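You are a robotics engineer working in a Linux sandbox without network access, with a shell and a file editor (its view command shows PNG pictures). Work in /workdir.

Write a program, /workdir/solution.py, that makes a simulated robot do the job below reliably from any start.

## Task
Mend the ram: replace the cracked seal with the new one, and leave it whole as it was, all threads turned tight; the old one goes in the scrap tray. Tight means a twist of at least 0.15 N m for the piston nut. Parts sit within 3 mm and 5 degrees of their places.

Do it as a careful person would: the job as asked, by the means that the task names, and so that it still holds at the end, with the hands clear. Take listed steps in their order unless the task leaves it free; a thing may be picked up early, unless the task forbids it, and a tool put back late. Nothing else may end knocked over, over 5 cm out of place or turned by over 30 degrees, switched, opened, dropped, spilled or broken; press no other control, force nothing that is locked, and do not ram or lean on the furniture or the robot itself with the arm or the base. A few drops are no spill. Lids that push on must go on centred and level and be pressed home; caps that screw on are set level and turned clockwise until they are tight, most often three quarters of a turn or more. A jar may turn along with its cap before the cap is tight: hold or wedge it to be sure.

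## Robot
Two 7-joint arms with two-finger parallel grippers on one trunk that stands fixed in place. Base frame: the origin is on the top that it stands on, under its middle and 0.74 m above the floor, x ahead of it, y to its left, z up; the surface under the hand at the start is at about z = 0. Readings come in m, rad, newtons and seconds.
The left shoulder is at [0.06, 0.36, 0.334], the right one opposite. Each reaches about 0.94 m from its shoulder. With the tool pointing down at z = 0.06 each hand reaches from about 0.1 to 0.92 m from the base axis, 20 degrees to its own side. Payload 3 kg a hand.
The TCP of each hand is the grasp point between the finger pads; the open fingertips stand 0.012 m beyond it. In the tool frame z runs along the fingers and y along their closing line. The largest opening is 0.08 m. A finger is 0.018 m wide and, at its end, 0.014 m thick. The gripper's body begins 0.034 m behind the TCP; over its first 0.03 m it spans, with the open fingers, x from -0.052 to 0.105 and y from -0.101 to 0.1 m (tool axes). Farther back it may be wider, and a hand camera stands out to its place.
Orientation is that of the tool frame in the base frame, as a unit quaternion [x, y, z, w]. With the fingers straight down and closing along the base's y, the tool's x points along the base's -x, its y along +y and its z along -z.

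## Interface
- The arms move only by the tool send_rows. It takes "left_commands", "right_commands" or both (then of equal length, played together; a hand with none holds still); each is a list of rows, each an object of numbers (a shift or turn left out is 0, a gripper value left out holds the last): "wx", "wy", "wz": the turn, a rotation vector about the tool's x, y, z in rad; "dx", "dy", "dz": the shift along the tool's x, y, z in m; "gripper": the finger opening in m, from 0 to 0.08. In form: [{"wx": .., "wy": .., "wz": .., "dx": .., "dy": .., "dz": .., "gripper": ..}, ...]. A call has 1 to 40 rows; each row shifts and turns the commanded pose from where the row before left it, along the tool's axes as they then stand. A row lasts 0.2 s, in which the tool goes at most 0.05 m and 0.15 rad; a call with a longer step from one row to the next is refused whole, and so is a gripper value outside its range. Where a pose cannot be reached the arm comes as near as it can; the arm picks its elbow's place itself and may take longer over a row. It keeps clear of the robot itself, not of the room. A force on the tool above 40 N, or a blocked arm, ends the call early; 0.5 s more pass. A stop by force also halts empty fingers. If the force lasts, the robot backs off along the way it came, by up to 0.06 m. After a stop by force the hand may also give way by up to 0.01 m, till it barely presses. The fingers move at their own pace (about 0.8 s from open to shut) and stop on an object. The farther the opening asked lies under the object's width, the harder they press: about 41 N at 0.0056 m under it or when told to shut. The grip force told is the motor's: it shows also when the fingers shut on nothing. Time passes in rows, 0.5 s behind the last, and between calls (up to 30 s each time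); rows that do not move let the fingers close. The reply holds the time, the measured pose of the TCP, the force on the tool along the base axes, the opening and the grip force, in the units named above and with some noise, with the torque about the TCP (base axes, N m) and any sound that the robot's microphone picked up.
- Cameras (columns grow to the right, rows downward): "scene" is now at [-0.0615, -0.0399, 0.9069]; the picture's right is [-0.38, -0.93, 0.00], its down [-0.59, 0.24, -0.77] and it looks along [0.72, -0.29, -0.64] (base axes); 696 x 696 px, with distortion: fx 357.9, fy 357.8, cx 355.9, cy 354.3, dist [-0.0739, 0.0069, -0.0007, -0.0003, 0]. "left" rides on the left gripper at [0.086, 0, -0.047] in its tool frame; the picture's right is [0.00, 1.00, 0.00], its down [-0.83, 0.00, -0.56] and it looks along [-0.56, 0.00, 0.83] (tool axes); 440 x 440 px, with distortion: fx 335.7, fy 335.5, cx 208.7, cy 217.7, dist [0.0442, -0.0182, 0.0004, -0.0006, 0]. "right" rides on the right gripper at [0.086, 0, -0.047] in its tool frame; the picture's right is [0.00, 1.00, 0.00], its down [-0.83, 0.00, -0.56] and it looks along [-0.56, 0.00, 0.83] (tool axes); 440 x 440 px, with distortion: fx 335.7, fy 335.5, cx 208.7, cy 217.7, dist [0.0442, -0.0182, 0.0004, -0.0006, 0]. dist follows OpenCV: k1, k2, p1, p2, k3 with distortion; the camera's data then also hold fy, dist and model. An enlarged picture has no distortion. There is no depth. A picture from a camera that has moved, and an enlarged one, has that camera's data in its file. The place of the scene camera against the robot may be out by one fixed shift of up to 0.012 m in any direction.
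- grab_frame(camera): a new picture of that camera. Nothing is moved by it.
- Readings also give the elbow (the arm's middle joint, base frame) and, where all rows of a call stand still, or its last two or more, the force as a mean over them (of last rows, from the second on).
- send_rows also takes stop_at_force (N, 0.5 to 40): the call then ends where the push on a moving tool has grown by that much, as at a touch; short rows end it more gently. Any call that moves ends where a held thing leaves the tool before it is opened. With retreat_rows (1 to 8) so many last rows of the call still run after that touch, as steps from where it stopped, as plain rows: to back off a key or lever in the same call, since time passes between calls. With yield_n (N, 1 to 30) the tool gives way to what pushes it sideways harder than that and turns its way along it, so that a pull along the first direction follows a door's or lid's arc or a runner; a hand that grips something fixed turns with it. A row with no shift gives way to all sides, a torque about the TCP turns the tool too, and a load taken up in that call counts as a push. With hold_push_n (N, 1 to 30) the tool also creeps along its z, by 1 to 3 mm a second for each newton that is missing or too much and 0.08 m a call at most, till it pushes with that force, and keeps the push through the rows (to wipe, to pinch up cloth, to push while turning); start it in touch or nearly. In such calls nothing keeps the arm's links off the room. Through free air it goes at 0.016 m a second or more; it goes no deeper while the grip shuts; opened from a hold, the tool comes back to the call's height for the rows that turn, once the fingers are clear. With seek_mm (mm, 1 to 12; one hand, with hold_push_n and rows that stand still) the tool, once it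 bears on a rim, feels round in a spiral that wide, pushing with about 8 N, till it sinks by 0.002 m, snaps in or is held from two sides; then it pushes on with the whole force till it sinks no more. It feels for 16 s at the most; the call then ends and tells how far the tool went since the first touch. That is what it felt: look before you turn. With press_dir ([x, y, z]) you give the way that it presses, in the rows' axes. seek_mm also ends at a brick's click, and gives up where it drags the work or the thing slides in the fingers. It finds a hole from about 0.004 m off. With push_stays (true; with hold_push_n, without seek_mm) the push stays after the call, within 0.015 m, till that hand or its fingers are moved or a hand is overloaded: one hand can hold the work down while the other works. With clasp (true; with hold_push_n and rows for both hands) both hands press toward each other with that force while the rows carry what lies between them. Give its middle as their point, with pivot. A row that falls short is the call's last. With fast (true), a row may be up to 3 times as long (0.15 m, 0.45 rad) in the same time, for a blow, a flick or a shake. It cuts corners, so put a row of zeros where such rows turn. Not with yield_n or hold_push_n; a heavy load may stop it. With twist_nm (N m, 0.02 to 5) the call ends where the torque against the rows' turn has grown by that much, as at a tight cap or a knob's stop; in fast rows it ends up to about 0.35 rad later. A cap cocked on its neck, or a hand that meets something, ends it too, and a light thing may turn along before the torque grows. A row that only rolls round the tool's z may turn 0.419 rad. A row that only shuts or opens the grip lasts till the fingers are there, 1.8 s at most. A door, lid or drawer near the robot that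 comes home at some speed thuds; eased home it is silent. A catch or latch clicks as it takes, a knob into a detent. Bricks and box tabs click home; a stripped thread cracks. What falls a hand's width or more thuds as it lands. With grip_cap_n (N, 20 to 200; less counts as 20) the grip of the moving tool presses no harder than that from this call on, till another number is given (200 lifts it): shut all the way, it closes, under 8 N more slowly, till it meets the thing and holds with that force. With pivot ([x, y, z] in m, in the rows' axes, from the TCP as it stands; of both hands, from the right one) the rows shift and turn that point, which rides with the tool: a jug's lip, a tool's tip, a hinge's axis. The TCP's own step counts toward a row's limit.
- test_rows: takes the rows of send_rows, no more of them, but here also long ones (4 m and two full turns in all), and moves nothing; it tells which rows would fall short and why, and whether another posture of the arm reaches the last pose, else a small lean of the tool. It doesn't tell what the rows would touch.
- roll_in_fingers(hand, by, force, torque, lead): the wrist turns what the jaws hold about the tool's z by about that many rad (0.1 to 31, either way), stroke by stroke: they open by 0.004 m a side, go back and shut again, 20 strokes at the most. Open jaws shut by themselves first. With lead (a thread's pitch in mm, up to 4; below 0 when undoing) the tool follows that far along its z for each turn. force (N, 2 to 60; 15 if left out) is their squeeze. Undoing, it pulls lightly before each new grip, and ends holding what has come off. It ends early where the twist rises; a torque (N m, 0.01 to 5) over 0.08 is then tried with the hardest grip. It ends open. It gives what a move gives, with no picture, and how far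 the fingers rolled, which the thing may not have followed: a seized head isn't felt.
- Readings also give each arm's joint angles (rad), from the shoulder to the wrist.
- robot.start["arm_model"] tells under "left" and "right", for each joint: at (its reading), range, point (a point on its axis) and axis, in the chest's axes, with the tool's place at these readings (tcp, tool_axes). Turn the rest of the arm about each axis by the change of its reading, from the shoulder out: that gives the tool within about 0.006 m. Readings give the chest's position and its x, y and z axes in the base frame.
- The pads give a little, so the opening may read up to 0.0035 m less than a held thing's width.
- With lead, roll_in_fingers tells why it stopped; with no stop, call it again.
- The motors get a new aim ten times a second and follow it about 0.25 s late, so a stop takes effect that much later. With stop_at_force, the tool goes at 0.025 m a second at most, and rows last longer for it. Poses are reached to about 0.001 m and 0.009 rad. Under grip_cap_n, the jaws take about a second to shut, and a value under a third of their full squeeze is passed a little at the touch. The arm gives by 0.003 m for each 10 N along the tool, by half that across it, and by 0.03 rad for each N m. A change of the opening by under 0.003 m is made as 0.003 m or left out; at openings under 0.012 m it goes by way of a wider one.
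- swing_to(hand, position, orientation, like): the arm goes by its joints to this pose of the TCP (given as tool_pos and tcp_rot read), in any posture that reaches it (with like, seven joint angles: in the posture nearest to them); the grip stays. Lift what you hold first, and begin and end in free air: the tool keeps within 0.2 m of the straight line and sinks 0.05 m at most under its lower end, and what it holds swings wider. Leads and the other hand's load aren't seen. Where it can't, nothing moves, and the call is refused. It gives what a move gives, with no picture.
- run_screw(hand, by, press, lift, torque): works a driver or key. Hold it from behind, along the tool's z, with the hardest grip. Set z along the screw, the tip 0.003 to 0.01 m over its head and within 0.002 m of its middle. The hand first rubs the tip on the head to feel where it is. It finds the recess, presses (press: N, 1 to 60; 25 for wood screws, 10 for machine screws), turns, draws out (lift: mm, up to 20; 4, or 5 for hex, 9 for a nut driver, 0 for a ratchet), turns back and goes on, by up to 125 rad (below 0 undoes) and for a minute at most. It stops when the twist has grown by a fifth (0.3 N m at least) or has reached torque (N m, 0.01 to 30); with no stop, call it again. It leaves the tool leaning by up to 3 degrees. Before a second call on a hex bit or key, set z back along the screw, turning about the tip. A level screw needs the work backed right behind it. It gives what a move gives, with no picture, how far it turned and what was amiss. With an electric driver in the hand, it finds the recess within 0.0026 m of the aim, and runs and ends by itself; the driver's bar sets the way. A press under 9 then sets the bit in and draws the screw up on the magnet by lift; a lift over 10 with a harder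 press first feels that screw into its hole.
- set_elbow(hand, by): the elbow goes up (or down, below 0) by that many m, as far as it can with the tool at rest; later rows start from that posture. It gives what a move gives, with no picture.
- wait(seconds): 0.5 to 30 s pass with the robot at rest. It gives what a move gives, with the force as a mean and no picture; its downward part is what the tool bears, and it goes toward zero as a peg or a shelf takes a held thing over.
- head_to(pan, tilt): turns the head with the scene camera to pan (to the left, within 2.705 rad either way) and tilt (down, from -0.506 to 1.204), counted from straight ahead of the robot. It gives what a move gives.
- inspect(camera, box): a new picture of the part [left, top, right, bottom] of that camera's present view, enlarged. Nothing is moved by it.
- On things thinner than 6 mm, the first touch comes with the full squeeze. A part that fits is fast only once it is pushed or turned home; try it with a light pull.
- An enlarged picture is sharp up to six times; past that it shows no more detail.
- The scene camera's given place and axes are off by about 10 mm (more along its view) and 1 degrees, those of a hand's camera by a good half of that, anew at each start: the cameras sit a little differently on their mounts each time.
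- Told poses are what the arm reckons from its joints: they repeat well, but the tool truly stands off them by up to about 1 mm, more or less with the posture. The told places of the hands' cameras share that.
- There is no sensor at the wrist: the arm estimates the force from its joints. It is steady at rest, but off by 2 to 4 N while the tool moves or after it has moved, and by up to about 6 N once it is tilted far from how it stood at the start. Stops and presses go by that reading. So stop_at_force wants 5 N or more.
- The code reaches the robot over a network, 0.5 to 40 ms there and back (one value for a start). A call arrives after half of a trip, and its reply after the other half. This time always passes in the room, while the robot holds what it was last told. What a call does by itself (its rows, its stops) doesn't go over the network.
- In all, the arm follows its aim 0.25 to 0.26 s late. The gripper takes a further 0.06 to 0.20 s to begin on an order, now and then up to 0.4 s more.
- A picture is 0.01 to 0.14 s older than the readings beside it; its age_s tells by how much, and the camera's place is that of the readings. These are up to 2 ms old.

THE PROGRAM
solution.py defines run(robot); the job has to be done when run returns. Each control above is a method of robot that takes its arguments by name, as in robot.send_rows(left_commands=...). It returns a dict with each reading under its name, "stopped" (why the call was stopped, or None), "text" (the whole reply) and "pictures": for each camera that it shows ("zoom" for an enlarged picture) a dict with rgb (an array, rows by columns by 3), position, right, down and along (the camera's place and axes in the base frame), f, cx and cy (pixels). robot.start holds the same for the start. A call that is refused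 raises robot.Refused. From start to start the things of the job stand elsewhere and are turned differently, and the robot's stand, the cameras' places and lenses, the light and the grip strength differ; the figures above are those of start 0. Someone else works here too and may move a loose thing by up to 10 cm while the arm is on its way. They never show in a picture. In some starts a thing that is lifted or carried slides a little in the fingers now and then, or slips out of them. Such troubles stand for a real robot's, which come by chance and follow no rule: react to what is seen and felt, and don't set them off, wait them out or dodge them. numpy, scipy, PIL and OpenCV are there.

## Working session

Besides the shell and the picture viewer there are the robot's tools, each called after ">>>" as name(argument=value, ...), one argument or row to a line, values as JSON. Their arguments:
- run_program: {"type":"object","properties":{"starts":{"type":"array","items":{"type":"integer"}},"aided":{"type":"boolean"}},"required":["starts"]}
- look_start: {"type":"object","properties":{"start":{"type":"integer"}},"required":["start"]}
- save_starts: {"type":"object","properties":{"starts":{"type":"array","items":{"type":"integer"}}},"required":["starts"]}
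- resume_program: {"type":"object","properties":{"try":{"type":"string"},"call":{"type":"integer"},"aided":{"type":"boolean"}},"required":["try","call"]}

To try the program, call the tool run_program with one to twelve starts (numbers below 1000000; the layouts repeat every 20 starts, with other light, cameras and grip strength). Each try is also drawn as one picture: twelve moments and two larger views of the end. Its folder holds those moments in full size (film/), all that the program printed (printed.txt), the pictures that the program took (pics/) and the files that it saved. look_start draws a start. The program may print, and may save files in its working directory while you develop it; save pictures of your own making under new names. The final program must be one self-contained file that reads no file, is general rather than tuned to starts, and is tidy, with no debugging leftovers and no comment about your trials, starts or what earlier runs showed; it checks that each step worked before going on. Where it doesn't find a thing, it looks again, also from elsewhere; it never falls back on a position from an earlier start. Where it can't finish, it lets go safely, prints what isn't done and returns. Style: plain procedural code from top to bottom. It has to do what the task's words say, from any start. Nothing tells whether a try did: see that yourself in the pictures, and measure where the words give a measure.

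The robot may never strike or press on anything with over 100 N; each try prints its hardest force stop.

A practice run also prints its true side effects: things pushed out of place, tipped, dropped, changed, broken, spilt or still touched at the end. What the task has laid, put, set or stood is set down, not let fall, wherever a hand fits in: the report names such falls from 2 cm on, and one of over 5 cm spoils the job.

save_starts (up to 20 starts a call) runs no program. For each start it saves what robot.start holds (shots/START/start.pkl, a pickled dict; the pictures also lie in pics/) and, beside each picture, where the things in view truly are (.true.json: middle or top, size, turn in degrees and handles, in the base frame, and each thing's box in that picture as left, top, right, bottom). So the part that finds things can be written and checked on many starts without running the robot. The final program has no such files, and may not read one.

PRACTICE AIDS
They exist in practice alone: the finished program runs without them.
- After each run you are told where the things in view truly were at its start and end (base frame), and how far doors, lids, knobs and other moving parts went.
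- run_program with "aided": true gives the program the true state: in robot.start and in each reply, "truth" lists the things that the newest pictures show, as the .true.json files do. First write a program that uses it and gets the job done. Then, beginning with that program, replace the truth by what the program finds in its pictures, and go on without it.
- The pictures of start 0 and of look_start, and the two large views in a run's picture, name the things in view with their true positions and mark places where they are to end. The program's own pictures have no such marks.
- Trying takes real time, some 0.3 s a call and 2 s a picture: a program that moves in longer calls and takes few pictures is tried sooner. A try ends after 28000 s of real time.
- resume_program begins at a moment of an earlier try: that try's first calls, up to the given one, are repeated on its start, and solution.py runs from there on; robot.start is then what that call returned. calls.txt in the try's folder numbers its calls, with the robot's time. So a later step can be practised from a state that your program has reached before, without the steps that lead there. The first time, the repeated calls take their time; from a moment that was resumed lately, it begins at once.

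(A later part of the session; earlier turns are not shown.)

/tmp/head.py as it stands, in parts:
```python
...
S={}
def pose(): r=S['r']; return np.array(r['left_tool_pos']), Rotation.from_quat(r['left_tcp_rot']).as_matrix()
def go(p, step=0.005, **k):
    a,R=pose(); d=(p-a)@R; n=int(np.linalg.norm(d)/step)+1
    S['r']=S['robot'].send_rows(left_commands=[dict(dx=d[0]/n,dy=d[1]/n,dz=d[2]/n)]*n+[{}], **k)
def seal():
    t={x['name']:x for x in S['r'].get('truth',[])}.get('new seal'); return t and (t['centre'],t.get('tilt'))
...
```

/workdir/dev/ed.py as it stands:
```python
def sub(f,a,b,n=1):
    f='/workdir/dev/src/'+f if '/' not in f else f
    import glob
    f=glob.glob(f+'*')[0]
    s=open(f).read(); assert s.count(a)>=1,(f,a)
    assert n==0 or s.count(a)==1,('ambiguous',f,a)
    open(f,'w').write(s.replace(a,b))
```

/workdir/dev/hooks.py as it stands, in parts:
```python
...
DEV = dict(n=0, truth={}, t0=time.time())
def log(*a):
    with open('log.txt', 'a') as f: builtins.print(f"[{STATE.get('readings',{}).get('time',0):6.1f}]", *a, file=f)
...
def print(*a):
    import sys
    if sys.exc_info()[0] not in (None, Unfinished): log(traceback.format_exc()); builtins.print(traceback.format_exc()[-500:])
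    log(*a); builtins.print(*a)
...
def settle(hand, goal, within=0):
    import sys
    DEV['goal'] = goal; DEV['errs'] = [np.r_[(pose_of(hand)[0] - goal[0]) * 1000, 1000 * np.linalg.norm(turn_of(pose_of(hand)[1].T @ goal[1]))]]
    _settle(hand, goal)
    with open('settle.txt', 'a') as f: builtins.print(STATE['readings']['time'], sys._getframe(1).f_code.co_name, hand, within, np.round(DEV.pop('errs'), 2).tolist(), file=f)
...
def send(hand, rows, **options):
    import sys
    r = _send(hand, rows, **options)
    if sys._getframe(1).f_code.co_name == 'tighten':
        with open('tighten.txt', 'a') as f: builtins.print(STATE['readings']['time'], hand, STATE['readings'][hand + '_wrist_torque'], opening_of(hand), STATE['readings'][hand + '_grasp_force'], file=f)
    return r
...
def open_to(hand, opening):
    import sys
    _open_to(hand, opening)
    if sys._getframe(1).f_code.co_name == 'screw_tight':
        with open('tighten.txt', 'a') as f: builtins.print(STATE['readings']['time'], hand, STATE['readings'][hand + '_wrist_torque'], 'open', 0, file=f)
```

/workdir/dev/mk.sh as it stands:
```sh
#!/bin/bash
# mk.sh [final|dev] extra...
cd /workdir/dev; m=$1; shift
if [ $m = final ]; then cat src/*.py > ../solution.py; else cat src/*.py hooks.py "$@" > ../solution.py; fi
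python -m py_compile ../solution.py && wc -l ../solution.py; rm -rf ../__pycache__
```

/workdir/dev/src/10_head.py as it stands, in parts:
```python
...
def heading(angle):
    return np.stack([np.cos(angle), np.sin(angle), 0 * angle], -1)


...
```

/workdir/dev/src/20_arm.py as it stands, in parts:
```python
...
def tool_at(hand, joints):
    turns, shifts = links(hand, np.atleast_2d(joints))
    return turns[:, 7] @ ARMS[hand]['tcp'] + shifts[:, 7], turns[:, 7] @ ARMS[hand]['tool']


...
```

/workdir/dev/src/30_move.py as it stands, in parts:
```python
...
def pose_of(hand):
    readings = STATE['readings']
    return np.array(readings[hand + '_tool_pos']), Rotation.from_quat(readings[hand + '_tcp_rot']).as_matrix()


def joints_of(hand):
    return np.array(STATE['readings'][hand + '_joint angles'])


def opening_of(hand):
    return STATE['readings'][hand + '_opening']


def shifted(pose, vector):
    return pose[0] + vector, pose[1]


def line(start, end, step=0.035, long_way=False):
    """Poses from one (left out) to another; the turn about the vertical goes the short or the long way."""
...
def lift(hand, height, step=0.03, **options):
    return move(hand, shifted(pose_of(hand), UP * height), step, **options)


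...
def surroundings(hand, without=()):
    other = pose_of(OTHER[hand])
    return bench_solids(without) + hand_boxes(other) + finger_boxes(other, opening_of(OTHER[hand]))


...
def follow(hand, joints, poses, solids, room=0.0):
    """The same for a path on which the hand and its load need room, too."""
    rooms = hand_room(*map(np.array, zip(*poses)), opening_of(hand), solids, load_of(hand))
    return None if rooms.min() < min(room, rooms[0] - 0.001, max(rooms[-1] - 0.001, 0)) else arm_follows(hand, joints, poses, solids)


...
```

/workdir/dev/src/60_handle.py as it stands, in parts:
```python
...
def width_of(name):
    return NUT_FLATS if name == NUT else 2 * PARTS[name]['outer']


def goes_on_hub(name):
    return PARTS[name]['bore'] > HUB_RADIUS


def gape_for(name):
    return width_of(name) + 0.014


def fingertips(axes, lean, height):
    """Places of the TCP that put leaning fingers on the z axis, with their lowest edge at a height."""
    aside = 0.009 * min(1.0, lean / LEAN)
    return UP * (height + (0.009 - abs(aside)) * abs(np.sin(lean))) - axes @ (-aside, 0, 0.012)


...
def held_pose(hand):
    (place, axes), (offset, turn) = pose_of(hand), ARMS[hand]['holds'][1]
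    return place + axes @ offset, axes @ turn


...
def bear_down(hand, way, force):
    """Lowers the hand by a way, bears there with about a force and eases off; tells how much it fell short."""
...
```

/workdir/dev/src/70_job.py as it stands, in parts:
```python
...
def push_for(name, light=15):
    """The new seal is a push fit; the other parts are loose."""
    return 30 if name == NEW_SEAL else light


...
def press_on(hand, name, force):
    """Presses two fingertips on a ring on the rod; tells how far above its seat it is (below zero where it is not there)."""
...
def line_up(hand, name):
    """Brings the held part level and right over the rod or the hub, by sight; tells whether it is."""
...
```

```bash
cd /workdir && cat dev/hooks.py dev/x_seal.py dev/x_drop.py; cat /tmp/head.py; cat /tmp/probe.py
```

```text
# ======== development hooks
import pickle, builtins, time, traceback
np.set_printoptions(precision=4, suppress=True, linewidth=200)
DEV = dict(n=0, truth={}, t0=time.time())
def log(*a):
    with open('log.txt', 'a') as f: builtins.print(f"[{STATE.get('readings',{}).get('time',0):6.1f}]", *a, file=f)
def note(*a): log(*a)
_call = call
class TimeUp(Exception): pass
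def call(control, **arguments):
    if time.time() - DEV['t0'] > DEV.get('limit', 3600): raise TimeUp()
    try: r = _call(control, **arguments)
    except STATE['robot'].Refused as e:
        log('REFUSED', control, str(e)[:200]); raise
    DEV['calls'] = DEV.get('calls', 0) + 1
    for t in r.get('truth', []):
        if t['name'] in ('guide ring', 'backing ring') and 0.065 < t['centre'][2] < 0.083 and 'ram' in FIXED and np.linalg.norm(np.array(t['centre'][:2]) - FIXED['ram'][0][:2]) < 0.02: continue
        DEV['truth'][t['name']] = t
    DEV['last truth'] = r.get('truth', [])
    extra = ' | '.join(l for l in r['text'].split('\n') if l.startswith(('stopped', 'heard', 'fingers', 'strokes')) or 'short' in l)
    if control == 'roll_in_fingers':
        h = arguments['hand']; extra += f" p{pose_of(h)[0]} q7 {joints_of(h)[6]:.2f} op{opening_of(h)} " + true_of(NUT)
    if extra: log(f"   #{DEV['calls']} {control}: {extra[:330]}")
    return r
_view_of = view_of
def view_of(camera, shot):
    import sys
    DEV['n'] += 1; v = _view_of(camera, shot); f = sys._getframe(2); tag = f.f_code.co_name
    if tag in ('look_round', 'close_up'): tag = f.f_back.f_code.co_name
    tag = tag.strip('<>')
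    v['n'] = DEV['n']
    pickle.dump(dict(pic=shot, cam=camera, r={k: x for k, x in STATE['readings'].items() if k != 'pictures'}, truth=DEV.get('last truth', []),
                     FIXED=FIXED, LYING=LYING, MOUNT=MOUNT, WOOD=WOOD, ARMS=ARMS, STATE={k: x for k, x in STATE.items() if k not in ('robot', 'readings', 'first view', 'random')}),
                open(f"s{DEV['n']:03d}_{tag}.pkl", 'wb'))
    return v
def brief(x):
    if isinstance(x, (bool, np.bool_, str, int, type(None))): return str(x)
    if isinstance(x, (float, np.floating)): return f'{x:.4f}'
    if isinstance(x, np.ndarray): return str(x) if x.shape == (3,) else (f'tilt{np.degrees(tilt_of(x)):.0f}' if x.shape == (3, 3) else '')
    if isinstance(x, dict): return (f"<{x['hand']} c{x['cost']:.1f} az{np.degrees(bearing(x['pose'][1][:,0])):.0f} l{np.degrees(np.arccos(np.clip(-x['pose'][1][2,2],-1,1))):.0f} {x['pose'][0]}>" if 'away' in x else f"#{x['n']}" if 'n' in x else '')
    if isinstance(x, (list, tuple)): return '(' + ' '.join(brief(y) for y in x[:2]) + (f' ..{len(x)})' if len(x) > 2 else ')')
    return ''
def true_of(name):
    t = DEV['truth'].get(name)
    return f"TRUE {t['centre']} y{t['yaw']} t{t.get('tilt')}" if t and 'centre' in t else ''
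DEV['depth'] = 0
def traced(name, enter=False):
    f = globals()[name]
    def g(*a, **k):
        if enter: log(' ' * DEV['depth'] + name, *[brief(x) for x in a], f"@{DEV.get('calls', 0)}")
        t = time.time(); DEV['depth'] += 1
        try: r = f(*a, **k)
        finally: DEV['depth'] -= 1
        part = [x for x in a if isinstance(x, str) and x in PARTS]; hand = [x for x in a if isinstance(x, str) and x in OTHER]
        if hand and not part and ARMS[hand[0]]['holds']: part = [ARMS[hand[0]]['holds'][0]]
        rd = STATE['readings']
        log(' ' * DEV['depth'] + name, *([] if enter else [brief(x) for x in a[:3]]), '->', brief(r), true_of(part[0]) if part else '',
            f"p{pose_of(hand[0])[0]} op{opening_of(hand[0])} F{rd[hand[0] + '_contact_force']}" if hand else '', f'{time.time()-t:.0f}s' if time.time() - t > 3 else '')
        return r
    globals()[name] = g
for _n in ('swing', 'find_flat', 'find_lying', 'find_held', 'find_nut', 'close_on', 'bear_down', 'press_on', 'tighten', 'grip_nut', 'first_reached', 'set_down', 'spot', 'calibrate', 'tray_grip', 'thread_on', 'line_up', 'screw_tight', 'look_closely', 'find_askew', 'feel_for_nut'): traced(_n)
for _n in ('survey', 'strip', 'mount', 'scrap_old_seal', 'search', 'recover', 'shift', 'pick', 'park', 'put_on', 'pull_off', 'over_tray', 'drag'): traced(_n, True)
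_travel = travel
def travel(hand, goal, joints):
    r = _travel(hand, goal, joints)
    if not r: log(' ' * DEV['depth'] + 'TRAVEL FAILED', hand, goal[0], joints, 'at', pose_of(hand)[0], joints_of(hand))
    return r
_run = run
def print(*a):
    import sys
    if sys.exc_info()[0] not in (None, Unfinished): log(traceback.format_exc()); builtins.print(traceback.format_exc()[-500:])
    log(*a); builtins.print(*a)
def run(robot):
    _run(robot)
    log('END', f'{time.time()-DEV["t0"]:.0f}s real', DEV.get('calls'), 'calls', DEV['n'], 'pictures', f'{time.process_time():.0f}s cpu', __import__('resource').getrusage(0).ru_maxrss // 1024, 'MB')
import os, re
DEV['rng'] = np.random.default_rng(); DEV['limit'] = 9000
DEV['dropped'] = {}
_run_along = run_along
def run_along(hand, poses):
    load = ARMS[hand]['holds']
    if DEV.get('drop') and load and len(poses) > 5:
        key = load[0], OLD_SEAL in LYING and in_tray()
        if DEV['dropped'].get(key, 0) < 1 and DEV['rng'].random() < DEV['drop']:
            DEV['dropped'][key] = 1
            rows = rows_through(poses); k = int(DEV['rng'].integers(1, len(rows) - 1))
            rows = rows[:k + 3]; rows[k]['gripper'] = min(0.08, opening_of(hand) + 0.012)
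            send(hand, rows); send(hand, [{'gripper': 0.0}]); log('DROP', load[0], 'at', poses[k][0], true_of(load[0]))
            return False
    return _run_along(hand, poses)
_arm_follows = arm_follows
def arm_follows(hand, joints, poses, solids):
    import sys
    r = _arm_follows(hand, joints, poses, solids)
    if r is None and sys._getframe(1).f_code.co_name == 'stand_off': log('REPOSTURE', hand, poses[-1][0], joints)
    return r
_settle, _move = settle, move
def move(hand, goal, step=0.03, **options):
    r = _move(hand, goal, step, **options)
    if 'errs' in DEV: DEV['errs'].append(np.r_[(pose_of(hand)[0] - DEV['goal'][0]) * 1000, 1000 * np.linalg.norm(turn_of(pose_of(hand)[1].T @ DEV['goal'][1]))])
    return r
def settle(hand, goal, within=0):
    import sys
    DEV['goal'] = goal; DEV['errs'] = [np.r_[(pose_of(hand)[0] - goal[0]) * 1000, 1000 * np.linalg.norm(turn_of(pose_of(hand)[1].T @ goal[1]))]]
    _settle(hand, goal)
    with open('settle.txt', 'a') as f: builtins.print(STATE['readings']['time'], sys._getframe(1).f_code.co_name, hand, within, np.round(DEV.pop('errs'), 2).tolist(), file=f)
_send = send
def send(hand, rows, **options):
    import sys
    r = _send(hand, rows, **options)
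    if sys._getframe(1).f_code.co_name == 'tighten':
        with open('tighten.txt', 'a') as f: builtins.print(STATE['readings']['time'], hand, STATE['readings'][hand + '_wrist_torque'], opening_of(hand), STATE['readings'][hand + '_grasp_force'], file=f)
    return r
_tighten = tighten
def tighten(hand):
    with open('tighten.txt', 'a') as f: builtins.print(STATE['readings']['time'], hand, STATE['readings'][hand + '_wrist_torque'], opening_of(hand), STATE['readings'][hand + '_grasp_force'], file=f)
    return _tighten(hand)
_open_to = open_to
def open_to(hand, opening):
    import sys
    _open_to(hand, opening)
    if sys._getframe(1).f_code.co_name == 'screw_tight':
        with open('tighten.txt', 'a') as f: builtins.print(STATE['readings']['time'], hand, STATE['readings'][hand + '_wrist_torque'], 'open', 0, file=f)
_call2 = call
def call(control, **arguments):
    r = _call2(control, **arguments)
    if DEV.get('watch') and control == 'send_rows':
        h = 'left' if 'left_commands' in arguments else 'right'
        opts = {k: v for k, v in arguments.items() if not k.endswith('commands') and k != 'press_dir'}
        held = held_pose(h) if ARMS[h]['holds'] else None
        log('      W', f"#{DEV['calls']}", len(arguments[h + '_commands']), opts, 'p', pose_of(h)[0], 'held', held and (held[0], np.round(np.degrees(held[1][:2, 2]), 1)),
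            'F', r[h + '_contact_force'], 'T', r[h + '_wrist_torque'], 'op', opening_of(h), r[h + '_grasp_force'], 'seal', true_of(NEW_SEAL), 'body', true_of('piston body'), '|', str(r['stopped'])[:90])
    return r
_put_on2 = put_on
def put_on(name):
    DEV['watch'] = name == NEW_SEAL
    try: return _put_on2(name)
    finally: DEV['watch'] = False
_find_hub = find_hub
def find_hub(view, name, screens):
    r = _find_hub(view, name, screens)
    log('      hub', r[0], 'rod', find_rod(view, screens)[0], 'ram', ARMS[view['camera']]['ram'][0], true_of('piston body'))
    return r
_mount2 = mount
def mount(name):
    if name != NEW_SEAL: raise Unfinished('enough')
    _mount2(name)
DEV['drop'] = 0.08
DEV['hub'] = set()
def hub_drop(hand, tag):
    load = ARMS[hand]['holds']
    if not load or (load[0], tag) in DEV['hub'] or off_rod(held_pose(hand)[0]) > 0.015: return False
    DEV['hub'].add((load[0], tag))
    if DEV['rng'].random() > (0.35 if goes_on_hub(load[0]) else 0.6 if load[0] == NUT else 0.2): return False
    off = heading(np.array(DEV['rng'].uniform(0, 6.28))) * DEV['rng'].uniform(0.001, 0.011 if goes_on_hub(load[0]) else 0.004)
    move(hand, shifted(pose_of(hand), off)); send(hand, [{'gripper': min(0.08, opening_of(hand) + 0.012)}, {}, {}]); send(hand, [{'gripper': 0.0}])
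    log('DROP over rod', load[0], off, true_of(load[0])); still_holds(hand)
    return True
_park, _line_up = park, line_up
def park(hand, then=None): return False if hub_drop(hand, 'off') else _park(hand, then)
def line_up(hand, name): return False if hub_drop(hand, 'on') else _line_up(hand, name)

_set_down = set_down
def set_down(way, floor=0.0):
    hand = way['hand']
    if floor and 'tray drop' not in DEV:
        DEV['tray drop'] = True
        if DEV['rng'].random() < 0.4:
            send(hand, [{'gripper': min(0.08, opening_of(hand) + 0.012)}, {}, {}]); send(hand, [{'gripper': 0.0}]); log('DROP over tray')
    return _set_down(way, floor)
import numpy as np
from scipy.spatial.transform import Rotation
np.set_printoptions(precision=4, suppress=True)
S={}
def pose(): r=S['r']; return np.array(r['left_tool_pos']), Rotation.from_quat(r['left_tcp_rot']).as_matrix()
def go(p, step=0.005, **k):
    a,R=pose(); d=(p-a)@R; n=int(np.linalg.norm(d)/step)+1
    S['r']=S['robot'].send_rows(left_commands=[dict(dx=d[0]/n,dy=d[1]/n,dz=d[2]/n)]*n+[{}], **k)
def seal():
    t={x['name']:x for x in S['r'].get('truth',[])}.get('new seal'); return t and (t['centre'],t.get('tilt'))
def run(robot):
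    S.update(robot=robot, r=robot.start); robot.grab_frame(camera='left')
    S['r']=robot.wait(seconds=0.5)
    p0,R=pose(); ahead=R[:,2]*(1,1,0); ahead/=np.linalg.norm(ahead); side=np.cross([0,0,1],ahead)
    print('p0',p0,'ahead',ahead,seal())
import numpy as np
from scipy.spatial.transform import Rotation
np.set_printoptions(precision=4, suppress=True)
S={}
def pose(): r=S['r']; return np.array(r['left_tool_pos']), Rotation.from_quat(r['left_tcp_rot']).as_matrix()
def go(p, step=0.005, **k):
    a,R=pose(); d=(p-a)@R; n=int(np.linalg.norm(d)/step)+1
    S['r']=S['robot'].send_rows(left_commands=[dict(dx=d[0]/n,dy=d[1]/n,dz=d[2]/n)]*n+[{}], **k)
def seal():
    t={x['name']:x for x in S['r'].get('truth',[])}.get('new seal'); return t and (t['centre'],t.get('tilt'))
def run(robot):
    S.update(robot=robot, r=robot.start); robot.grab_frame(camera='left')
    S['r']=robot.wait(seconds=0.5)
    p0,R=pose(); ahead=R[:,2]*(1,1,0); ahead/=np.linalg.norm(ahead); side=np.cross([0,0,1],ahead)
    print('p0',p0,'ahead',ahead,seal())
    f=open('profile.txt','w')
    for a,s in [(1,0),(0,0),(-1,0),(2,0),(3,0),(1,1),(1,-1),(1,2),(1,-2),(0,1),(0,-1),(0.5,0),(1.5,0)]:
        p=p0+0.001*(a*ahead+s*side)-[0,0,0.014]
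        go(p); go(p)
        F0=np.array(S['r']['left_contact_force']); d0=(pose()[0]-p0)*1000
        print('--',a,s,'start',round(d0@ahead,2),round(d0@side,2),seal(),file=f)
        top=pose()[0]
        for k in range(16):
            a_,R_=pose(); d=np.array([0,0,-0.002])@R_
            S['r']=robot.send_rows(left_commands=[dict(dx=d[0],dy=d[1],dz=d[2]),{}])
            d1=(pose()[0]-p0)*1000; F=np.array(S['r']['left_contact_force'])-F0
            print('   ',np.round([d1@ahead,d1@side,d1[2]],2),np.round([F@ahead,F@side,F[2]],1),seal(),file=f)
            if F[2]>7: break
        print(a,s,'start',round(d0@ahead,2),round(d0@side,2),'end',np.round([d1@ahead,d1@side,d1[2]],2),np.round([F@ahead,F@side,F[2]],1),seal())
        for _ in range(2):
            a_,R_=pose(); d=np.array([0,0,top[2]-a_[2]])@R_
            S['r']=robot.send_rows(left_commands=[dict(dx=d[0]/8,dy=d[1]/8,dz=d[2]/8)]*8+[{}])
```

```bash
cd /workdir && cat /tmp/head.py > solution.py && cat >> solution.py <<'EOF'
    import os
    rng=np.random.default_rng(int.from_bytes(os.urandom(4),'little'))
    ang=rng.uniform(0,6.28); a,s=np.array([1,-1])+rng.uniform(1.3,2.5)*np.array([np.cos(ang),np.sin(ang)])
    def show(tag):
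        d=(pose()[0]-p0)*1000; F=np.array(S['r']['left_contact_force'])
        print(tag,np.round([d@ahead,d@side,d[2]],2),np.round([F@ahead,F@side,F[2]],1),seal(),S['r']['time'],str(S['r']['stopped'])[:200])
    p=p0+0.001*(a*ahead+s*side)-[0,0,0.014]
    go(p); go(p); show(f'start {a:.1f} {s:.1f}')
    go(pose()[0]-[0,0,0.0055],0.002,stop_at_force=8); show('near')
    S['r']=robot.send_rows(left_commands=[{}]*3,hold_push_n=10,seek_mm=3,press_dir=(np.array([0,0,-1])@pose()[1]).tolist()); show('seek')
    print([l for l in S['r']['text'].split('\n') if 'touch' in l or 'sank' in l or 'felt' in l])
    go(pose()[0]*(1,1,0)+[0,0,p0[2]-0.0445-0.009],0.002,stop_at_force=40); show('push')
EOF
echo ok
```

```text
ok
```

>>> resume_program(
  try="035_start120504",
  call=373,
  aided=true,
)

```text
start 120504: the program ran to its end; ended at 742 s after 7 calls; force stops 0; side effects: ram seal is still touched; picture: runs/040_start120504/film.png
truly, at the start (base frame, m): piston body middle [0.276, -0.219, 0.083], turned -45.0 degrees; guide ring middle [0.276, -0.219, 0.072], turned -45.0 degrees; new seal middle [0.054, -0.139, 0.016], turned -122.0 degrees; backing ring middle [0.276, -0.219, 0.095], turned -45.0 degrees; guide ring middle [0.276, -0.219, 0.102], turned -45.0 degrees; piston plate middle [0.276, -0.219, 0.112], turned -45.0 degrees; buffer ring middle [0.276, -0.219, 0.121], turned -45.0 degrees; cushion sleeve middle [0.276, -0.219, 0.135], turned -45.0 degrees; thick washer middle [0.276, -0.219, 0.148], turned -45.0 degrees; piston nut middle [0.276, -0.219, 0.157], turned -45.0 degrees; cracked seal middle [0.276, -0.219, 0.087], turned -45.0 degrees; ram scrap top [0.392, -0.535, 0.004], turned -48.0 degrees; leaflet middle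 [0.428, -0.026, 0.133], turned -58.0 degrees; scrap tray middle [0.392, -0.535, 0.016], turned -48.0 degrees
truly, at the end (base frame, m): piston body middle [0.276, -0.219, 0.083], turned -45.0 degrees; guide ring middle [0.276, -0.219, 0.072], turned -45.0 degrees; backing ring middle [0.276, -0.219, 0.079], turned -45.0 degrees; new seal middle [0.276, -0.22, 0.087], turned -133.0 degrees; backing ring middle [0.351, 0.25, 0.003], turned 45.0 degrees; guide ring middle [0.252, 0.25, 0.004], turned 15.0 degrees; piston plate middle [0.125, 0.2, 0.005], turned -166.0 degrees; buffer ring middle [0.126, 0.025, 0.005], turned 15.0 degrees; thick washer middle [0.451, -0.424, 0.003], turned 60.0 degrees; cracked seal middle [0.388, -0.542, 0.009], turned 20.0 degrees; ram scrap top [0.392, -0.535, 0.004], turned -48.0 degrees; seal block middle [0.095, -0.155, 0.008], turned -21.0 degrees; leaflet middle [0.428, -0.026, 0.133], turned -58.0 degrees; scrap tray middle [0.392, -0.535, 0.016], turned -48.0 degrees
p0 [ 0.2779 -0.2214  0.1422] ahead [-0.8645  0.5026 -0.    ] ([0.276, -0.22, 0.13], 0)
start -1.1 -1.0 [ -0.92  -1.   -13.9 ] [1.2 1.5 0. ] ([0.277, -0.22, 0.116], 0) 732.4 None
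near [ -1.22  -1.29 -19.2 ] [3.5 1.  2.9] ([0.278, -0.22, 0.111], 0) 733.7 None
seek [  0.99  -1.51 -38.3 ] [ 2.1  0.1 -3.1] ([0.276, -0.219, 0.092], 1) 739.6 stopped in row 3 (left hand): it sank and bears again, or is held from two sides; the commanded pose is now the measured one
['the left tool went since the first touch: [-0.0019, 0.0014, -0.0188]', 'stopped in row 3 (left hand): it sank and bears again, or is held from two sides; the commanded pose is now the measured one']
push [  0.35  -0.61 -43.1 ] [ 9.3 -4.9 21.1] ([0.276, -0.22, 0.087], 0) 741.9 None
```

>>> resume_program(
  try="035_start120504",
  call=373,
  aided=true,
)

```text
start 120504: the program ran to its end; ended at 743 s after 7 calls; force stops 0; side effects: ram seal is still touched; picture: runs/041_start120504/film.png
truly, at the start (base frame, m): piston body middle [0.276, -0.219, 0.083], turned -45.0 degrees; guide ring middle [0.276, -0.219, 0.072], turned -45.0 degrees; new seal middle [0.054, -0.139, 0.016], turned -122.0 degrees; backing ring middle [0.276, -0.219, 0.095], turned -45.0 degrees; guide ring middle [0.276, -0.219, 0.102], turned -45.0 degrees; piston plate middle [0.276, -0.219, 0.112], turned -45.0 degrees; buffer ring middle [0.276, -0.219, 0.121], turned -45.0 degrees; cushion sleeve middle [0.276, -0.219, 0.135], turned -45.0 degrees; thick washer middle [0.276, -0.219, 0.148], turned -45.0 degrees; piston nut middle [0.276, -0.219, 0.157], turned -45.0 degrees; cracked seal middle [0.276, -0.219, 0.087], turned -45.0 degrees; ram scrap top [0.392, -0.535, 0.004], turned -48.0 degrees; leaflet middle [0.428, -0.026, 0.133], turned -58.0 degrees; scrap tray middle [0.392, -0.535, 0.016], turned -48.0 degrees
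truly, at the end (base frame, m): piston body middle [0.276, -0.219, 0.083], turned -45.0 degrees; guide ring middle [0.276, -0.219, 0.072], turned -45.0 degrees; backing ring middle [0.276, -0.219, 0.079], turned -45.0 degrees; new seal middle [0.276, -0.22, 0.087], turned -132.0 degrees; backing ring middle [0.351, 0.25, 0.003], turned 45.0 degrees; guide ring middle [0.252, 0.25, 0.004], turned 15.0 degrees; piston plate middle [0.125, 0.2, 0.005], turned -166.0 degrees; buffer ring middle [0.126, 0.025, 0.005], turned 15.0 degrees; thick washer middle [0.451, -0.424, 0.003], turned 60.0 degrees; cracked seal middle [0.388, -0.542, 0.009], turned 20.0 degrees; ram scrap top [0.392, -0.535, 0.004], turned -48.0 degrees; seal block middle [0.095, -0.155, 0.008], turned -21.0 degrees; leaflet middle [0.428, -0.026, 0.133], turned -58.0 degrees; scrap tray middle [0.392, -0.535, 0.016], turned -48.0 degrees
p0 [ 0.2779 -0.2214  0.1422] ahead [-0.8645  0.5026 -0.    ] ([0.276, -0.22, 0.13], 0)
start 1.2 1.1 [  0.28   1.32 -13.5 ] [ 1.2  1.3 -0.1] ([0.275, -0.221, 0.117], 0) 732.4 None
near [  0.48   0.97 -18.8 ] [1.  0.6 3.8] ([0.275, -0.221, 0.112], 0) 733.7 None
seek [  0.43  -1.14 -42.5 ] [2.8 0.4 1.5] ([0.276, -0.22, 0.088], 2) 740.6 stopped in row 3 (left hand): it sank and bears again, or is held from two sides; the commanded pose is now the measured one
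['the left tool went since the first touch: [0.0011, 0.0019, -0.0239]', 'stopped in row 3 (left hand): it sank and bears again, or is held from two sides; the commanded pose is now the measured one']
push [  0.18  -0.71 -43.7 ] [ 9.  -5.2 25.3] ([0.276, -0.22, 0.087], 0) 742.5 None
```

>>> resume_program(
  try="035_start120504",
  call=373,
  aided=true,
)

```text
start 120504: the program ran to its end; ended at 742 s after 7 calls; force stops 0; side effects: ram seal is still touched; picture: runs/042_start120504/film.png
truly, at the start (base frame, m): piston body middle [0.276, -0.219, 0.083], turned -45.0 degrees; guide ring middle [0.276, -0.219, 0.072], turned -45.0 degrees; new seal middle [0.054, -0.139, 0.016], turned -122.0 degrees; backing ring middle [0.276, -0.219, 0.095], turned -45.0 degrees; guide ring middle [0.276, -0.219, 0.102], turned -45.0 degrees; piston plate middle [0.276, -0.219, 0.112], turned -45.0 degrees; buffer ring middle [0.276, -0.219, 0.121], turned -45.0 degrees; cushion sleeve middle [0.276, -0.219, 0.135], turned -45.0 degrees; thick washer middle [0.276, -0.219, 0.148], turned -45.0 degrees; piston nut middle [0.276, -0.219, 0.157], turned -45.0 degrees; cracked seal middle [0.276, -0.219, 0.087], turned -45.0 degrees; ram scrap top [0.392, -0.535, 0.004], turned -48.0 degrees; leaflet middle [0.428, -0.026, 0.133], turned -58.0 degrees; scrap tray middle [0.392, -0.535, 0.016], turned -48.0 degrees
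truly, at the end (base frame, m): piston body middle [0.276, -0.219, 0.083], turned -45.0 degrees; guide ring middle [0.276, -0.219, 0.072], turned -45.0 degrees; backing ring middle [0.276, -0.219, 0.079], turned -45.0 degrees; new seal middle [0.276, -0.219, 0.087], turned -132.0 degrees; backing ring middle [0.351, 0.25, 0.003], turned 45.0 degrees; guide ring middle [0.252, 0.25, 0.004], turned 15.0 degrees; piston plate middle [0.125, 0.2, 0.005], turned -166.0 degrees; buffer ring middle [0.126, 0.025, 0.005], turned 15.0 degrees; thick washer middle [0.451, -0.424, 0.003], turned 60.0 degrees; cracked seal middle [0.388, -0.542, 0.009], turned 20.0 degrees; ram scrap top [0.392, -0.535, 0.004], turned -48.0 degrees; seal block middle [0.095, -0.155, 0.008], turned -21.0 degrees; leaflet middle [0.428, -0.026, 0.133], turned -58.0 degrees; scrap tray middle [0.392, -0.535, 0.016], turned -48.0 degrees
p0 [ 0.2779 -0.2214  0.1422] ahead [-0.8645  0.5026 -0.    ] ([0.276, -0.22, 0.13], 0)
start 2.5 -1.8 [  2.39  -2.31 -13.9 ] [0.9 1.6 0.3] ([0.275, -0.217, 0.116], 0) 732.4 None
near [  1.85  -1.59 -19.3 ] [0.8 0.9 1.4] ([0.276, -0.218, 0.111], 0) 733.7 None
seek [  0.57  -1.17 -43.  ] [1.1 0.4 1.5] ([0.276, -0.219, 0.087], 1) 739.6 stopped in row 3 (left hand): it sank and bears again, or is held from two sides; the commanded pose is now the measured one
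['the left tool went since the first touch: [0.0005, -0.0002, -0.0216]', 'stopped in row 3 (left hand): it sank and bears again, or is held from two sides; the commanded pose is now the measured one']
push [  0.18  -0.71 -43.4 ] [ 9.1 -5.8 26.3] ([0.276, -0.219, 0.087], 0) 741.5 None
```

>>> resume_program(
  try="035_start120504",
  call=373,
  aided=true,
)

```text
start 120504: the program ran to its end; ended at 744 s after 7 calls; force stops 0; side effects: ram seal is still touched; picture: runs/043_start120504/film.png
truly, at the start (base frame, m): piston body middle [0.276, -0.219, 0.083], turned -45.0 degrees; guide ring middle [0.276, -0.219, 0.072], turned -45.0 degrees; new seal middle [0.054, -0.139, 0.016], turned -122.0 degrees; backing ring middle [0.276, -0.219, 0.095], turned -45.0 degrees; guide ring middle [0.276, -0.219, 0.102], turned -45.0 degrees; piston plate middle [0.276, -0.219, 0.112], turned -45.0 degrees; buffer ring middle [0.276, -0.219, 0.121], turned -45.0 degrees; cushion sleeve middle [0.276, -0.219, 0.135], turned -45.0 degrees; thick washer middle [0.276, -0.219, 0.148], turned -45.0 degrees; piston nut middle [0.276, -0.219, 0.157], turned -45.0 degrees; cracked seal middle [0.276, -0.219, 0.087], turned -45.0 degrees; ram scrap top [0.392, -0.535, 0.004], turned -48.0 degrees; leaflet middle [0.428, -0.026, 0.133], turned -58.0 degrees; scrap tray middle [0.392, -0.535, 0.016], turned -48.0 degrees
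truly, at the end (base frame, m): piston body middle [0.276, -0.219, 0.083], turned -45.0 degrees; guide ring middle [0.276, -0.219, 0.072], turned -45.0 degrees; backing ring middle [0.276, -0.219, 0.079], turned -45.0 degrees; new seal middle [0.276, -0.219, 0.087], turned -133.0 degrees; backing ring middle [0.351, 0.25, 0.003], turned 45.0 degrees; guide ring middle [0.252, 0.25, 0.004], turned 15.0 degrees; piston plate middle [0.125, 0.2, 0.005], turned -166.0 degrees; buffer ring middle [0.126, 0.025, 0.005], turned 15.0 degrees; thick washer middle [0.451, -0.424, 0.003], turned 60.0 degrees; cracked seal middle [0.388, -0.542, 0.009], turned 20.0 degrees; ram scrap top [0.392, -0.535, 0.004], turned -48.0 degrees; seal block middle [0.095, -0.155, 0.008], turned -21.0 degrees; leaflet middle [0.428, -0.026, 0.133], turned -58.0 degrees; scrap tray middle [0.392, -0.535, 0.016], turned -48.0 degrees
p0 [ 0.2779 -0.2214  0.1422] ahead [-0.8645  0.5026 -0.    ] ([0.276, -0.22, 0.13], 0)
start -0.9 -1.9 [ -0.81  -1.4  -14.6 ] [ 1.1  1.3 -0.5] ([0.277, -0.219, 0.115], 0) 732.6 None
near [ -0.57  -1.6  -19.7 ] [2.  1.6 1.7] ([0.277, -0.219, 0.111], 0) 733.9 None
seek [  0.58  -1.4  -43.2 ] [2.9 1.7 1.2] ([0.276, -0.219, 0.087], 0) 742.0 stopped in row 3 (left hand): it sank and bears again, or is held from two sides; the commanded pose is now the measured one
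['the left tool went since the first touch: [-0.0013, 0.0006, -0.0234]', 'stopped in row 3 (left hand): it sank and bears again, or is held from two sides; the commanded pose is now the measured one']
push [  0.38  -1.05 -43.3 ] [10.6 -4.9 27.5] ([0.276, -0.219, 0.087], 0) 743.9 None
```

>>> resume_program(
  try="035_start120504",
  call=373,
  aided=true,
)

```text
start 120504: the program ran to its end; ended at 743 s after 7 calls; force stops 0; side effects: ram seal is still touched; picture: runs/044_start120504/film.png
truly, at the start (base frame, m): piston body middle [0.276, -0.219, 0.083], turned -45.0 degrees; guide ring middle [0.276, -0.219, 0.072], turned -45.0 degrees; new seal middle [0.054, -0.139, 0.016], turned -122.0 degrees; backing ring middle [0.276, -0.219, 0.095], turned -45.0 degrees; guide ring middle [0.276, -0.219, 0.102], turned -45.0 degrees; piston plate middle [0.276, -0.219, 0.112], turned -45.0 degrees; buffer ring middle [0.276, -0.219, 0.121], turned -45.0 degrees; cushion sleeve middle [0.276, -0.219, 0.135], turned -45.0 degrees; thick washer middle [0.276, -0.219, 0.148], turned -45.0 degrees; piston nut middle [0.276, -0.219, 0.157], turned -45.0 degrees; cracked seal middle [0.276, -0.219, 0.087], turned -45.0 degrees; ram scrap top [0.392, -0.535, 0.004], turned -48.0 degrees; leaflet middle [0.428, -0.026, 0.133], turned -58.0 degrees; scrap tray middle [0.392, -0.535, 0.016], turned -48.0 degrees
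truly, at the end (base frame, m): piston body middle [0.276, -0.22, 0.083], turned -45.0 degrees; guide ring middle [0.276, -0.22, 0.072], turned -45.0 degrees; backing ring middle [0.276, -0.219, 0.079], turned -45.0 degrees; new seal middle [0.276, -0.22, 0.087], turned -132.0 degrees; backing ring middle [0.351, 0.25, 0.003], turned 45.0 degrees; guide ring middle [0.252, 0.25, 0.004], turned 15.0 degrees; piston plate middle [0.125, 0.2, 0.005], turned -166.0 degrees; buffer ring middle [0.126, 0.025, 0.005], turned 15.0 degrees; thick washer middle [0.451, -0.424, 0.003], turned 60.0 degrees; cracked seal middle [0.388, -0.542, 0.009], turned 20.0 degrees; ram scrap top [0.392, -0.535, 0.004], turned -48.0 degrees; seal block middle [0.095, -0.155, 0.008], turned -21.0 degrees; leaflet middle [0.428, -0.026, 0.133], turned -58.0 degrees; scrap tray middle [0.392, -0.535, 0.016], turned -48.0 degrees
p0 [ 0.2779 -0.2214  0.1422] ahead [-0.8645  0.5026 -0.    ] ([0.276, -0.22, 0.13], 0)
start -0.7 -1.4 [ -0.73  -0.54 -13.8 ] [1.1 1.5 0.1] ([0.277, -0.22, 0.116], 0) 732.4 None
near [ -1.02  -0.83 -19.2 ] [2.1 0.6 2.9] ([0.277, -0.22, 0.111], 0) 733.7 None
seek [  0.95  -0.84 -43.1 ] [2.9 2.2 2. ] ([0.276, -0.219, 0.087], 0) 741.0 stopped in row 3 (left hand): it sank and bears again, or is held from two sides; the commanded pose is now the measured one
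['the left tool went since the first touch: [-0.0018, 0.0009, -0.0239]', 'stopped in row 3 (left hand): it sank and bears again, or is held from two sides; the commanded pose is now the measured one']
push [  0.51  -0.28 -43.3 ] [10.1 -3.8 27.6] ([0.276, -0.22, 0.087], 0) 742.9 None
```

```bash
cd /workdir && ls runs/035_start7300 | head; sed -n 150,156p runs/035_start7300/calls.txt | cut -c1-400; cat dev/lg.sh dev/ev.sh; cat dev/ed.py; sed -n 1,40p dev/off.py; df -h /workdir | tail -1; nproc
```

```text
calls.txt
film
film.png
pics
printed.txt
solution.py
150 417.2 s swing_to
151 417.2 s test_rows
152 419.4 s send_rows
153 421.9 s send_rows
154 422.9 s send_rows
155 423.8 s send_rows
156 425.1 s send_rows
#!/bin/bash
# lg.sh run from-regex [lines] [width]
awk -v p="$2" 'f||$0~p{f=1;print}' /workdir/runs/$1/log.txt | grep -v 'swing .*0.1153\|swing .*0.1154' | sed -e 's/; the commanded pose now.*//; s/the force on the tool changed by as much as was asked/force/; s/  */ /g' | head -${3:-60} | cut -c1-${4:-200}
#!/bin/bash
# ev.sh run : the events of a run
grep -E 'DROP|left the tool|recover .*->|search .*->|search ->|recover ->|look_closely|find_askew|feel_for_nut|drag [a-z]|Not done|shift [a-z]|press_on .*-> (-0.00[2-9]|0.00[2-9]|-?0.0[1-9])|put_on -> False|TRAVEL|REFUSED|pick -> None' /workdir/runs/$1/log.txt | sed -e 's/  */ /g; s/send_rows.*left the tool.*/NATURAL/; s/ p\[.*//; s/ [0-9]*s$//; s/\(\.[0-9][0-9][0-9]\)[0-9]/\1/g; s/\[ /[/g; s/TRAVEL FAILED.*/TF/' | grep -v 'search ->\|TF$' | cut -c1-${2:-150}
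def sub(f,a,b,n=1):
    f='/workdir/dev/src/'+f if '/' not in f else f
    import glob
    f=glob.glob(f+'*')[0]
    s=open(f).read(); assert s.count(a)>=1,(f,a)
    assert n==0 or s.count(a)==1,('ambiguous',f,a)
    open(f,'w').write(s.replace(a,b))
"""offline helpers: load the sources, build a world from the truth"""
import glob,json,pickle,time,sys
for f in sorted(glob.glob('/workdir/dev/src/*.py')): exec(compile(open(f).read(),f,'exec'))
STATE.update({'above':0.0,'kept free':[],'random':np.random.default_rng(0)})
np.set_printoptions(precision=3,suppress=True,linewidth=220)
def world(i):
    st=pickle.load(open(f'/workdir/shots/{i}/start.pkl','rb'))
    for h in OTHER: load_arm(h,st)
    d={}
    for c in ('scene','left','right'):
        for t in json.load(open(f'/workdir/shots/{i}/pics/000_{c}.true.json'))['things']: d[t['name']]=t
    FIXED.clear(); LYING.clear(); STATE['on rod']=[NUT]+RINGS+[OLD_SEAL]
    P=lambda t:(np.array(t.get('centre',t.get('top')))*[1,1,0],turned(UP*np.radians(t['yaw'])))
    FIXED['ram']=P(d['piston nut']); FIXED['tray']=P(d['ram scrap']); c,R=P(d['leaflet']); FIXED['leaflet']=(c-R@[0,0.0965,0],R)
    if 'seal block' in d: FIXED['block']=P(d['seal block'])
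    LYING[NEW_SEAL]=(np.array(d['new seal']['centre']),LEVEL)
    return d

def shot(f,mount=False):
    """loads a saved picture as a view"""
    D=pickle.load(open(f,'rb')); STATE['readings']=D['r']
    if mount:
        MOUNT.update(D['MOUNT']); WOOD.update(D['WOOD']); FIXED.clear(); FIXED.update(D['FIXED']); LYING.clear(); LYING.update(D['LYING']); ARMS.update(D['ARMS']); STATE.update(D['STATE'])
    v=view_of(D['cam'],D['pic']); v['rgb']=np.array(D['pic']['rgb']); v['truth']=D['truth']; v['file']=f; return v
def truth(i):
    d={}
    for f in sorted(glob.glob(f'/workdir/ds/{i}/s*.pkl')):
        for t in pickle.load(open(f,'rb'))['truth']: d[t['name']]=t
    return d
def TP(t,z=0): return np.array(t.get('centre',t.get('top')))*[1,1,z],turned(UP*np.radians(t['yaw']))
def draw(v,items,scale=2,box=None):
    im=cv2.resize(v['rgb'],None,fx=scale,fy=scale,interpolation=cv2.INTER_CUBIC)
    for k,it in enumerate(items):
        pts=it[:,0] if it.ndim==3 else it
        for p in project(v,pts): cv2.circle(im,tuple(int(round(x*16)) for x in (p+0.5)*scale-0.5),16,[(0,255,0),(255,0,255),(0,255,255),(255,255,0),(255,0,0)][k%5],-1,cv2.LINE_AA,4)
    if box is not None:
        c=((project(v,box[0])+0.5)*scale).astype(int); h=int(box[1]*pixels_per_metre(v,box[0])*scale)
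        im=cv2.copyMakeBorder(im,h,h,h,h,cv2.BORDER_CONSTANT); c=np.clip(c,0,len(im)-2*h); im=im[c[1]:c[1]+2*h,c[0]:c[0]+2*h]
    return im
def sheet(ims,cols,size,out='/workdir/v/a.png'):
/dev/vda        252G   16G   66G  19% /
2
```

```bash
cd /workdir && cp -r dev/src dev/src_035 && cat > /tmp/e1.py <<'EOF'
import sys; sys.path.insert(0,'/workdir/dev')
from ed import sub
sub('30_move','''def still_holds(hand):
    if STATE['readings'][hand + '_grasp_force'] < 8 or opening_of(hand) < max(0.003, ARMS[hand]['gripped'] - 0.005):
''','''def squeezes(hand):
    return STATE['readings'][hand + '_grasp_force'] > 8


def still_holds(hand):
    if not squeezes(hand) or opening_of(hand) < max(0.003, ARMS[hand]['gripped'] - 0.005):
''')
sub('70_job','''        if opening_of(hand) < NUT_FLATS + 0.004 and STATE['readings'][hand + '_grasp_force'] > 8:''','''        if opening_of(hand) < NUT_FLATS + 0.004 and squeezes(hand):''')
sub('70_job','''def push_for(name, light=15):
    """The new seal is a push fit; the other parts are loose."""
    return 30 if name == NEW_SEAL else light
''','''def push_for(name):
    """The new seal is a push fit; the other parts are loose."""
    return 30 if name == NEW_SEAL else 15
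''')
sub('70_job','''def press_on(hand, name, force):
    """Presses two fingertips on a ring on the rod; tells how far above its seat it is (below zero where it is not there)."""
    place, axes = pose_of(hand)
    place[2] = fingertips(axes, LEAN, PARTS[name]['seat'] + PARTS[name]['height'])[2]
    if pose_of(hand)[0][2] < place[2] + 0.008:
        settle(hand, (place + UP * 0.009, axes))
    open_to(hand, max(width_of(name) - 0.01, 0.02))
    settle(hand, (place * (1, 1, 0) + UP * pose_of(hand)[0][2], axes))
    above = bear_down(hand, pose_of(hand)[0][2] - place[2], force)
''','''def press_on(hand, name):
    """Presses two fingertips on a ring on the rod; tells how far above its seat it is (below zero where it is not there)."""
    (place, axes), gape = pose_of(hand), opening_of(hand)
    place[2] = fingertips(axes, LEAN, PARTS[name]['seat'] + PARTS[name]['height'])[2]
    for height in (0.009, 0.022, 0.04):  # till the fingers close over the ring, not on it
        if pose_of(hand)[0][2] < place[2] + height - 0.001:
            settle(hand, (place + UP * height, axes))
        open_to(hand, max(width_of(name) - 0.01, 0.02))
        if not squeezes(hand):
            break
        open_to(hand, gape)
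    settle(hand, (place * (1, 1, 0) + UP * pose_of(hand)[0][2], axes))
    above = bear_down(hand, pose_of(hand)[0][2] - place[2], push_for(name))
''')
sub('70_job',"press_on(way['hand'], name, push_for(name))","press_on(way['hand'], name)")
sub('70_job',"press_on(hand, name, push_for(name))","press_on(hand, name)")
sub('70_job','''def thread_on(hand, name, height, force):
    """Lowers the held part till its middle is at a height; tells whether it went over the end of the rod or the hub."""
    entry = (HUB_TOP if goes_on_hub(name) else ROD_TOP) + PARTS[name]['height'] / 2 - height
    for feel in (False, True, True):
        if feel:
            send(hand, [{}] * 3, hold_push_n=max(force, 8), seek_mm=3, press_dir=(-UP @ pose_of(hand)[1]).tolist())
        short = bear_down(hand, held_pose(hand)[0][2] - height, force) if still_holds(hand) else np.inf
        if short < 0.45 * entry or not still_holds(hand):
            return still_holds(hand)
    return False
''','''def feel_way_in(hand, force):
    send(hand, [{}] * 3, hold_push_n=force, seek_mm=3, press_dir=(-UP @ pose_of(hand)[1]).tolist())


def thread_on(hand, name, height):
    """Lowers the held part till its middle is at a height; tells whether it went over the end of the rod or the hub."""
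    entry = (HUB_TOP if goes_on_hub(name) else ROD_TOP) + PARTS[name]['height'] / 2 - height
    for feel in (False, True, True):
        if feel:
            feel_way_in(hand, 8)
        short = bear_down(hand, held_pose(hand)[0][2] - height, 5) if still_holds(hand) else np.inf
        if short < 0.45 * entry or not still_holds(hand):
            return still_holds(hand)
    return False


def push_on(hand, name, height):
    """The same for the seal, which is pushed firmly only once it is over the hub's rim. Where it
    does not get there it is let go, since it may stick and would take the piston body up with it."""
    on_rim = HUB_TOP + PARTS[name]['height'] / 2
    lift(hand, on_rim + 0.001 - held_pose(hand)[0][2], 0.002, stop_at_force=8)
    for force in (12, 20, 28):
        if still_holds(hand):
            feel_way_in(hand, force)
        if still_holds(hand) and held_pose(hand)[0][2] < on_rim - 0.005:
            bear_down(hand, held_pose(hand)[0][2] - height, push_for(name))
            return True
    open_to(hand, gape_for(name))
    return False
''')
sub('70_job',"""    if not (line_up(hand, name) and thread_on(hand, name, seat[2], push_for(name, 5))):""","""    if not (line_up(hand, name) and (push_on if name == NEW_SEAL else thread_on)(hand, name, seat[2])):""")
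sub('30_move','''def glide(hand, goal, joints):
    """Goes up, across and down to a pose, as low as there is room; tells whether it got there."""
    start, solids = pose_of(hand), surroundings(hand)
    floor = max(start[0][2], goal[0][2])
    for long_way, height in itertools.product((False, True),
                                              [0.0, floor] + [z for z in (0.08, 0.13, 0.21, 0.26, 0.33, 0.4) if z > floor]):
        over = [shifted(pose, UP * max(height - pose[0][2], 0)) for pose in (start, goal)]
        path = [start] + line(start, over[0]) + [over[0]] + line(over[0], over[1], long_way=long_way) + [over[1]] + line(over[1], goal)
        end = follow(hand, joints_of(hand), path, solids, 0.012)
''','''def arc(start, end, bow, long_way):
    """Poses as on a line, but bowed to one side by a share of its length."""
    poses = line(start, end, 0.035 / np.hypot(1, 2 * bow), long_way)
    swerves = bow * np.sin(np.linspace(0, np.pi, len(poses) + 1)[1:])
    return [shifted(pose, swerve * np.cross(UP, end[0] - start[0])) for pose, swerve in zip(poses, swerves)]


def past_edge(poses):
    """How far a path leads out beyond the bench."""
    outline = cv2.convexHull(STATE['bare'][:, :2].astype(np.float32))
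    return max(0, *[-cv2.pointPolygonTest(outline, place[:2].tolist(), True) for place, _ in poses])


def glide(hand, goal, joints):
    """Goes up, across and down to a pose, as low as there is room, and with a load rather round things
    than over them; tells whether it got there."""
    start, solids = pose_of(hand), surroundings(hand)
    floor = max(start[0][2], goal[0][2])
    heights = [0.0, floor] + [z for z in (0.08, 0.13, 0.21, 0.26, 0.33, 0.4) if z > floor]
    bows = (0.0, 0.15, -0.15, 0.3, -0.3) if ARMS[hand]['holds'] else (0.0,)
    for long_way, height, bow in itertools.product((False, True), heights, bows):
        over = [shifted(pose, UP * max(height - pose[0][2], 0)) for pose in (start, goal)]
        path = [start] + line(start, over[0]) + [over[0]] + arc(*over, bow, long_way) + [over[1]] + line(over[1], goal)
        if bow and past_edge(path) > past_edge([start, goal]) + 0.02:
            continue
        end = follow(hand, joints_of(hand), path, solids, 0.012)
''')
EOF
python /tmp/e1.py && grep -n "thread_on\|press_on" dev/hooks.py dev/x_*.py | cut -c1-120
sed -i "s/'thread_on', 'line_up'/'thread_on', 'push_on', 'line_up'/" dev/hooks.py
cat > dev/x_carry.py <<'EOF'
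import sys
_run_along3, _swing_through3 = run_along, swing_through
def carry_note(*a):
    with open('carry.txt', 'a') as f: builtins.print(STATE['readings']['time'], *a, file=f)
def run_along(hand, poses):
    f = sys._getframe(1)
    while f and f.f_code.co_name not in ('glide', 'swing'): f = f.f_back
    if ARMS[hand]['holds'] and f and f.f_code.co_name == 'glide':
        L = f.f_locals; plain = None
        for lw, h in itertools.product((False, True), L['heights']):
            over = [shifted(pose, UP * max(h - pose[0][2], 0)) for pose in (L['start'], L['goal'])]
            path = [L['start']] + line(L['start'], over[0]) + [over[0]] + arc(*over, 0, lw) + [over[1]] + line(over[1], L['goal'])
            end = follow(hand, joints_of(hand), path, L['solids'], 0.012)
            if end is not None and np.abs(end - L['joints']).max() < 1.5: plain = h; break
        carry_note('glide', ARMS[hand]['holds'][0].replace(' ', '_'), hand, 'height', round(L['height'], 2), 'bow', L['bow'], 'plain', plain and round(plain, 2), 'top', round(max(p[0][2] for p in poses), 2), 'rows', len(poses), 'edge', round(past_edge(poses), 2), poses[0][0], poses[-1][0])
    return _run_along3(hand, poses)
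def swing_through(hand, stations):
    if ARMS[hand]['holds'] and stations:
        js = np.concatenate([np.linspace(a, b, 10) for a, b in zip([joints_of(hand)] + stations, stations)]); P = tool_at(hand, js)[0]
        carry_note('swing', ARMS[hand]['holds'][0].replace(' ', '_'), hand, 'stations', len(stations), 'top', round(P[:, 2].max(), 2), 'edge', round(past_edge([(p, 0) for p in P]), 2), P[0], P[-1])
    return _swing_through3(hand, stations)
EOF
cat > dev/x_off.py <<'EOF'
_find_hub4 = find_hub
DEV['off'] = heading(np.array(np.random.default_rng().uniform(0, 6.28))) * np.random.default_rng().uniform(0, 0.002)
def find_hub(view, name, screens):
    r = _find_hub4(view, name, screens); log('      injected', DEV['off'])
    return shifted(r, DEV['off'])
EOF
dev/mk.sh dev x_seal.py x_carry.py x_off.py
```

```text
dev/hooks.py:63:for _n in ('swing', 'find_flat', 'find_lying', 'find_held', 'find_nut', 'close_on', 'bear_down', 'press_
2376 ../solution.py
```

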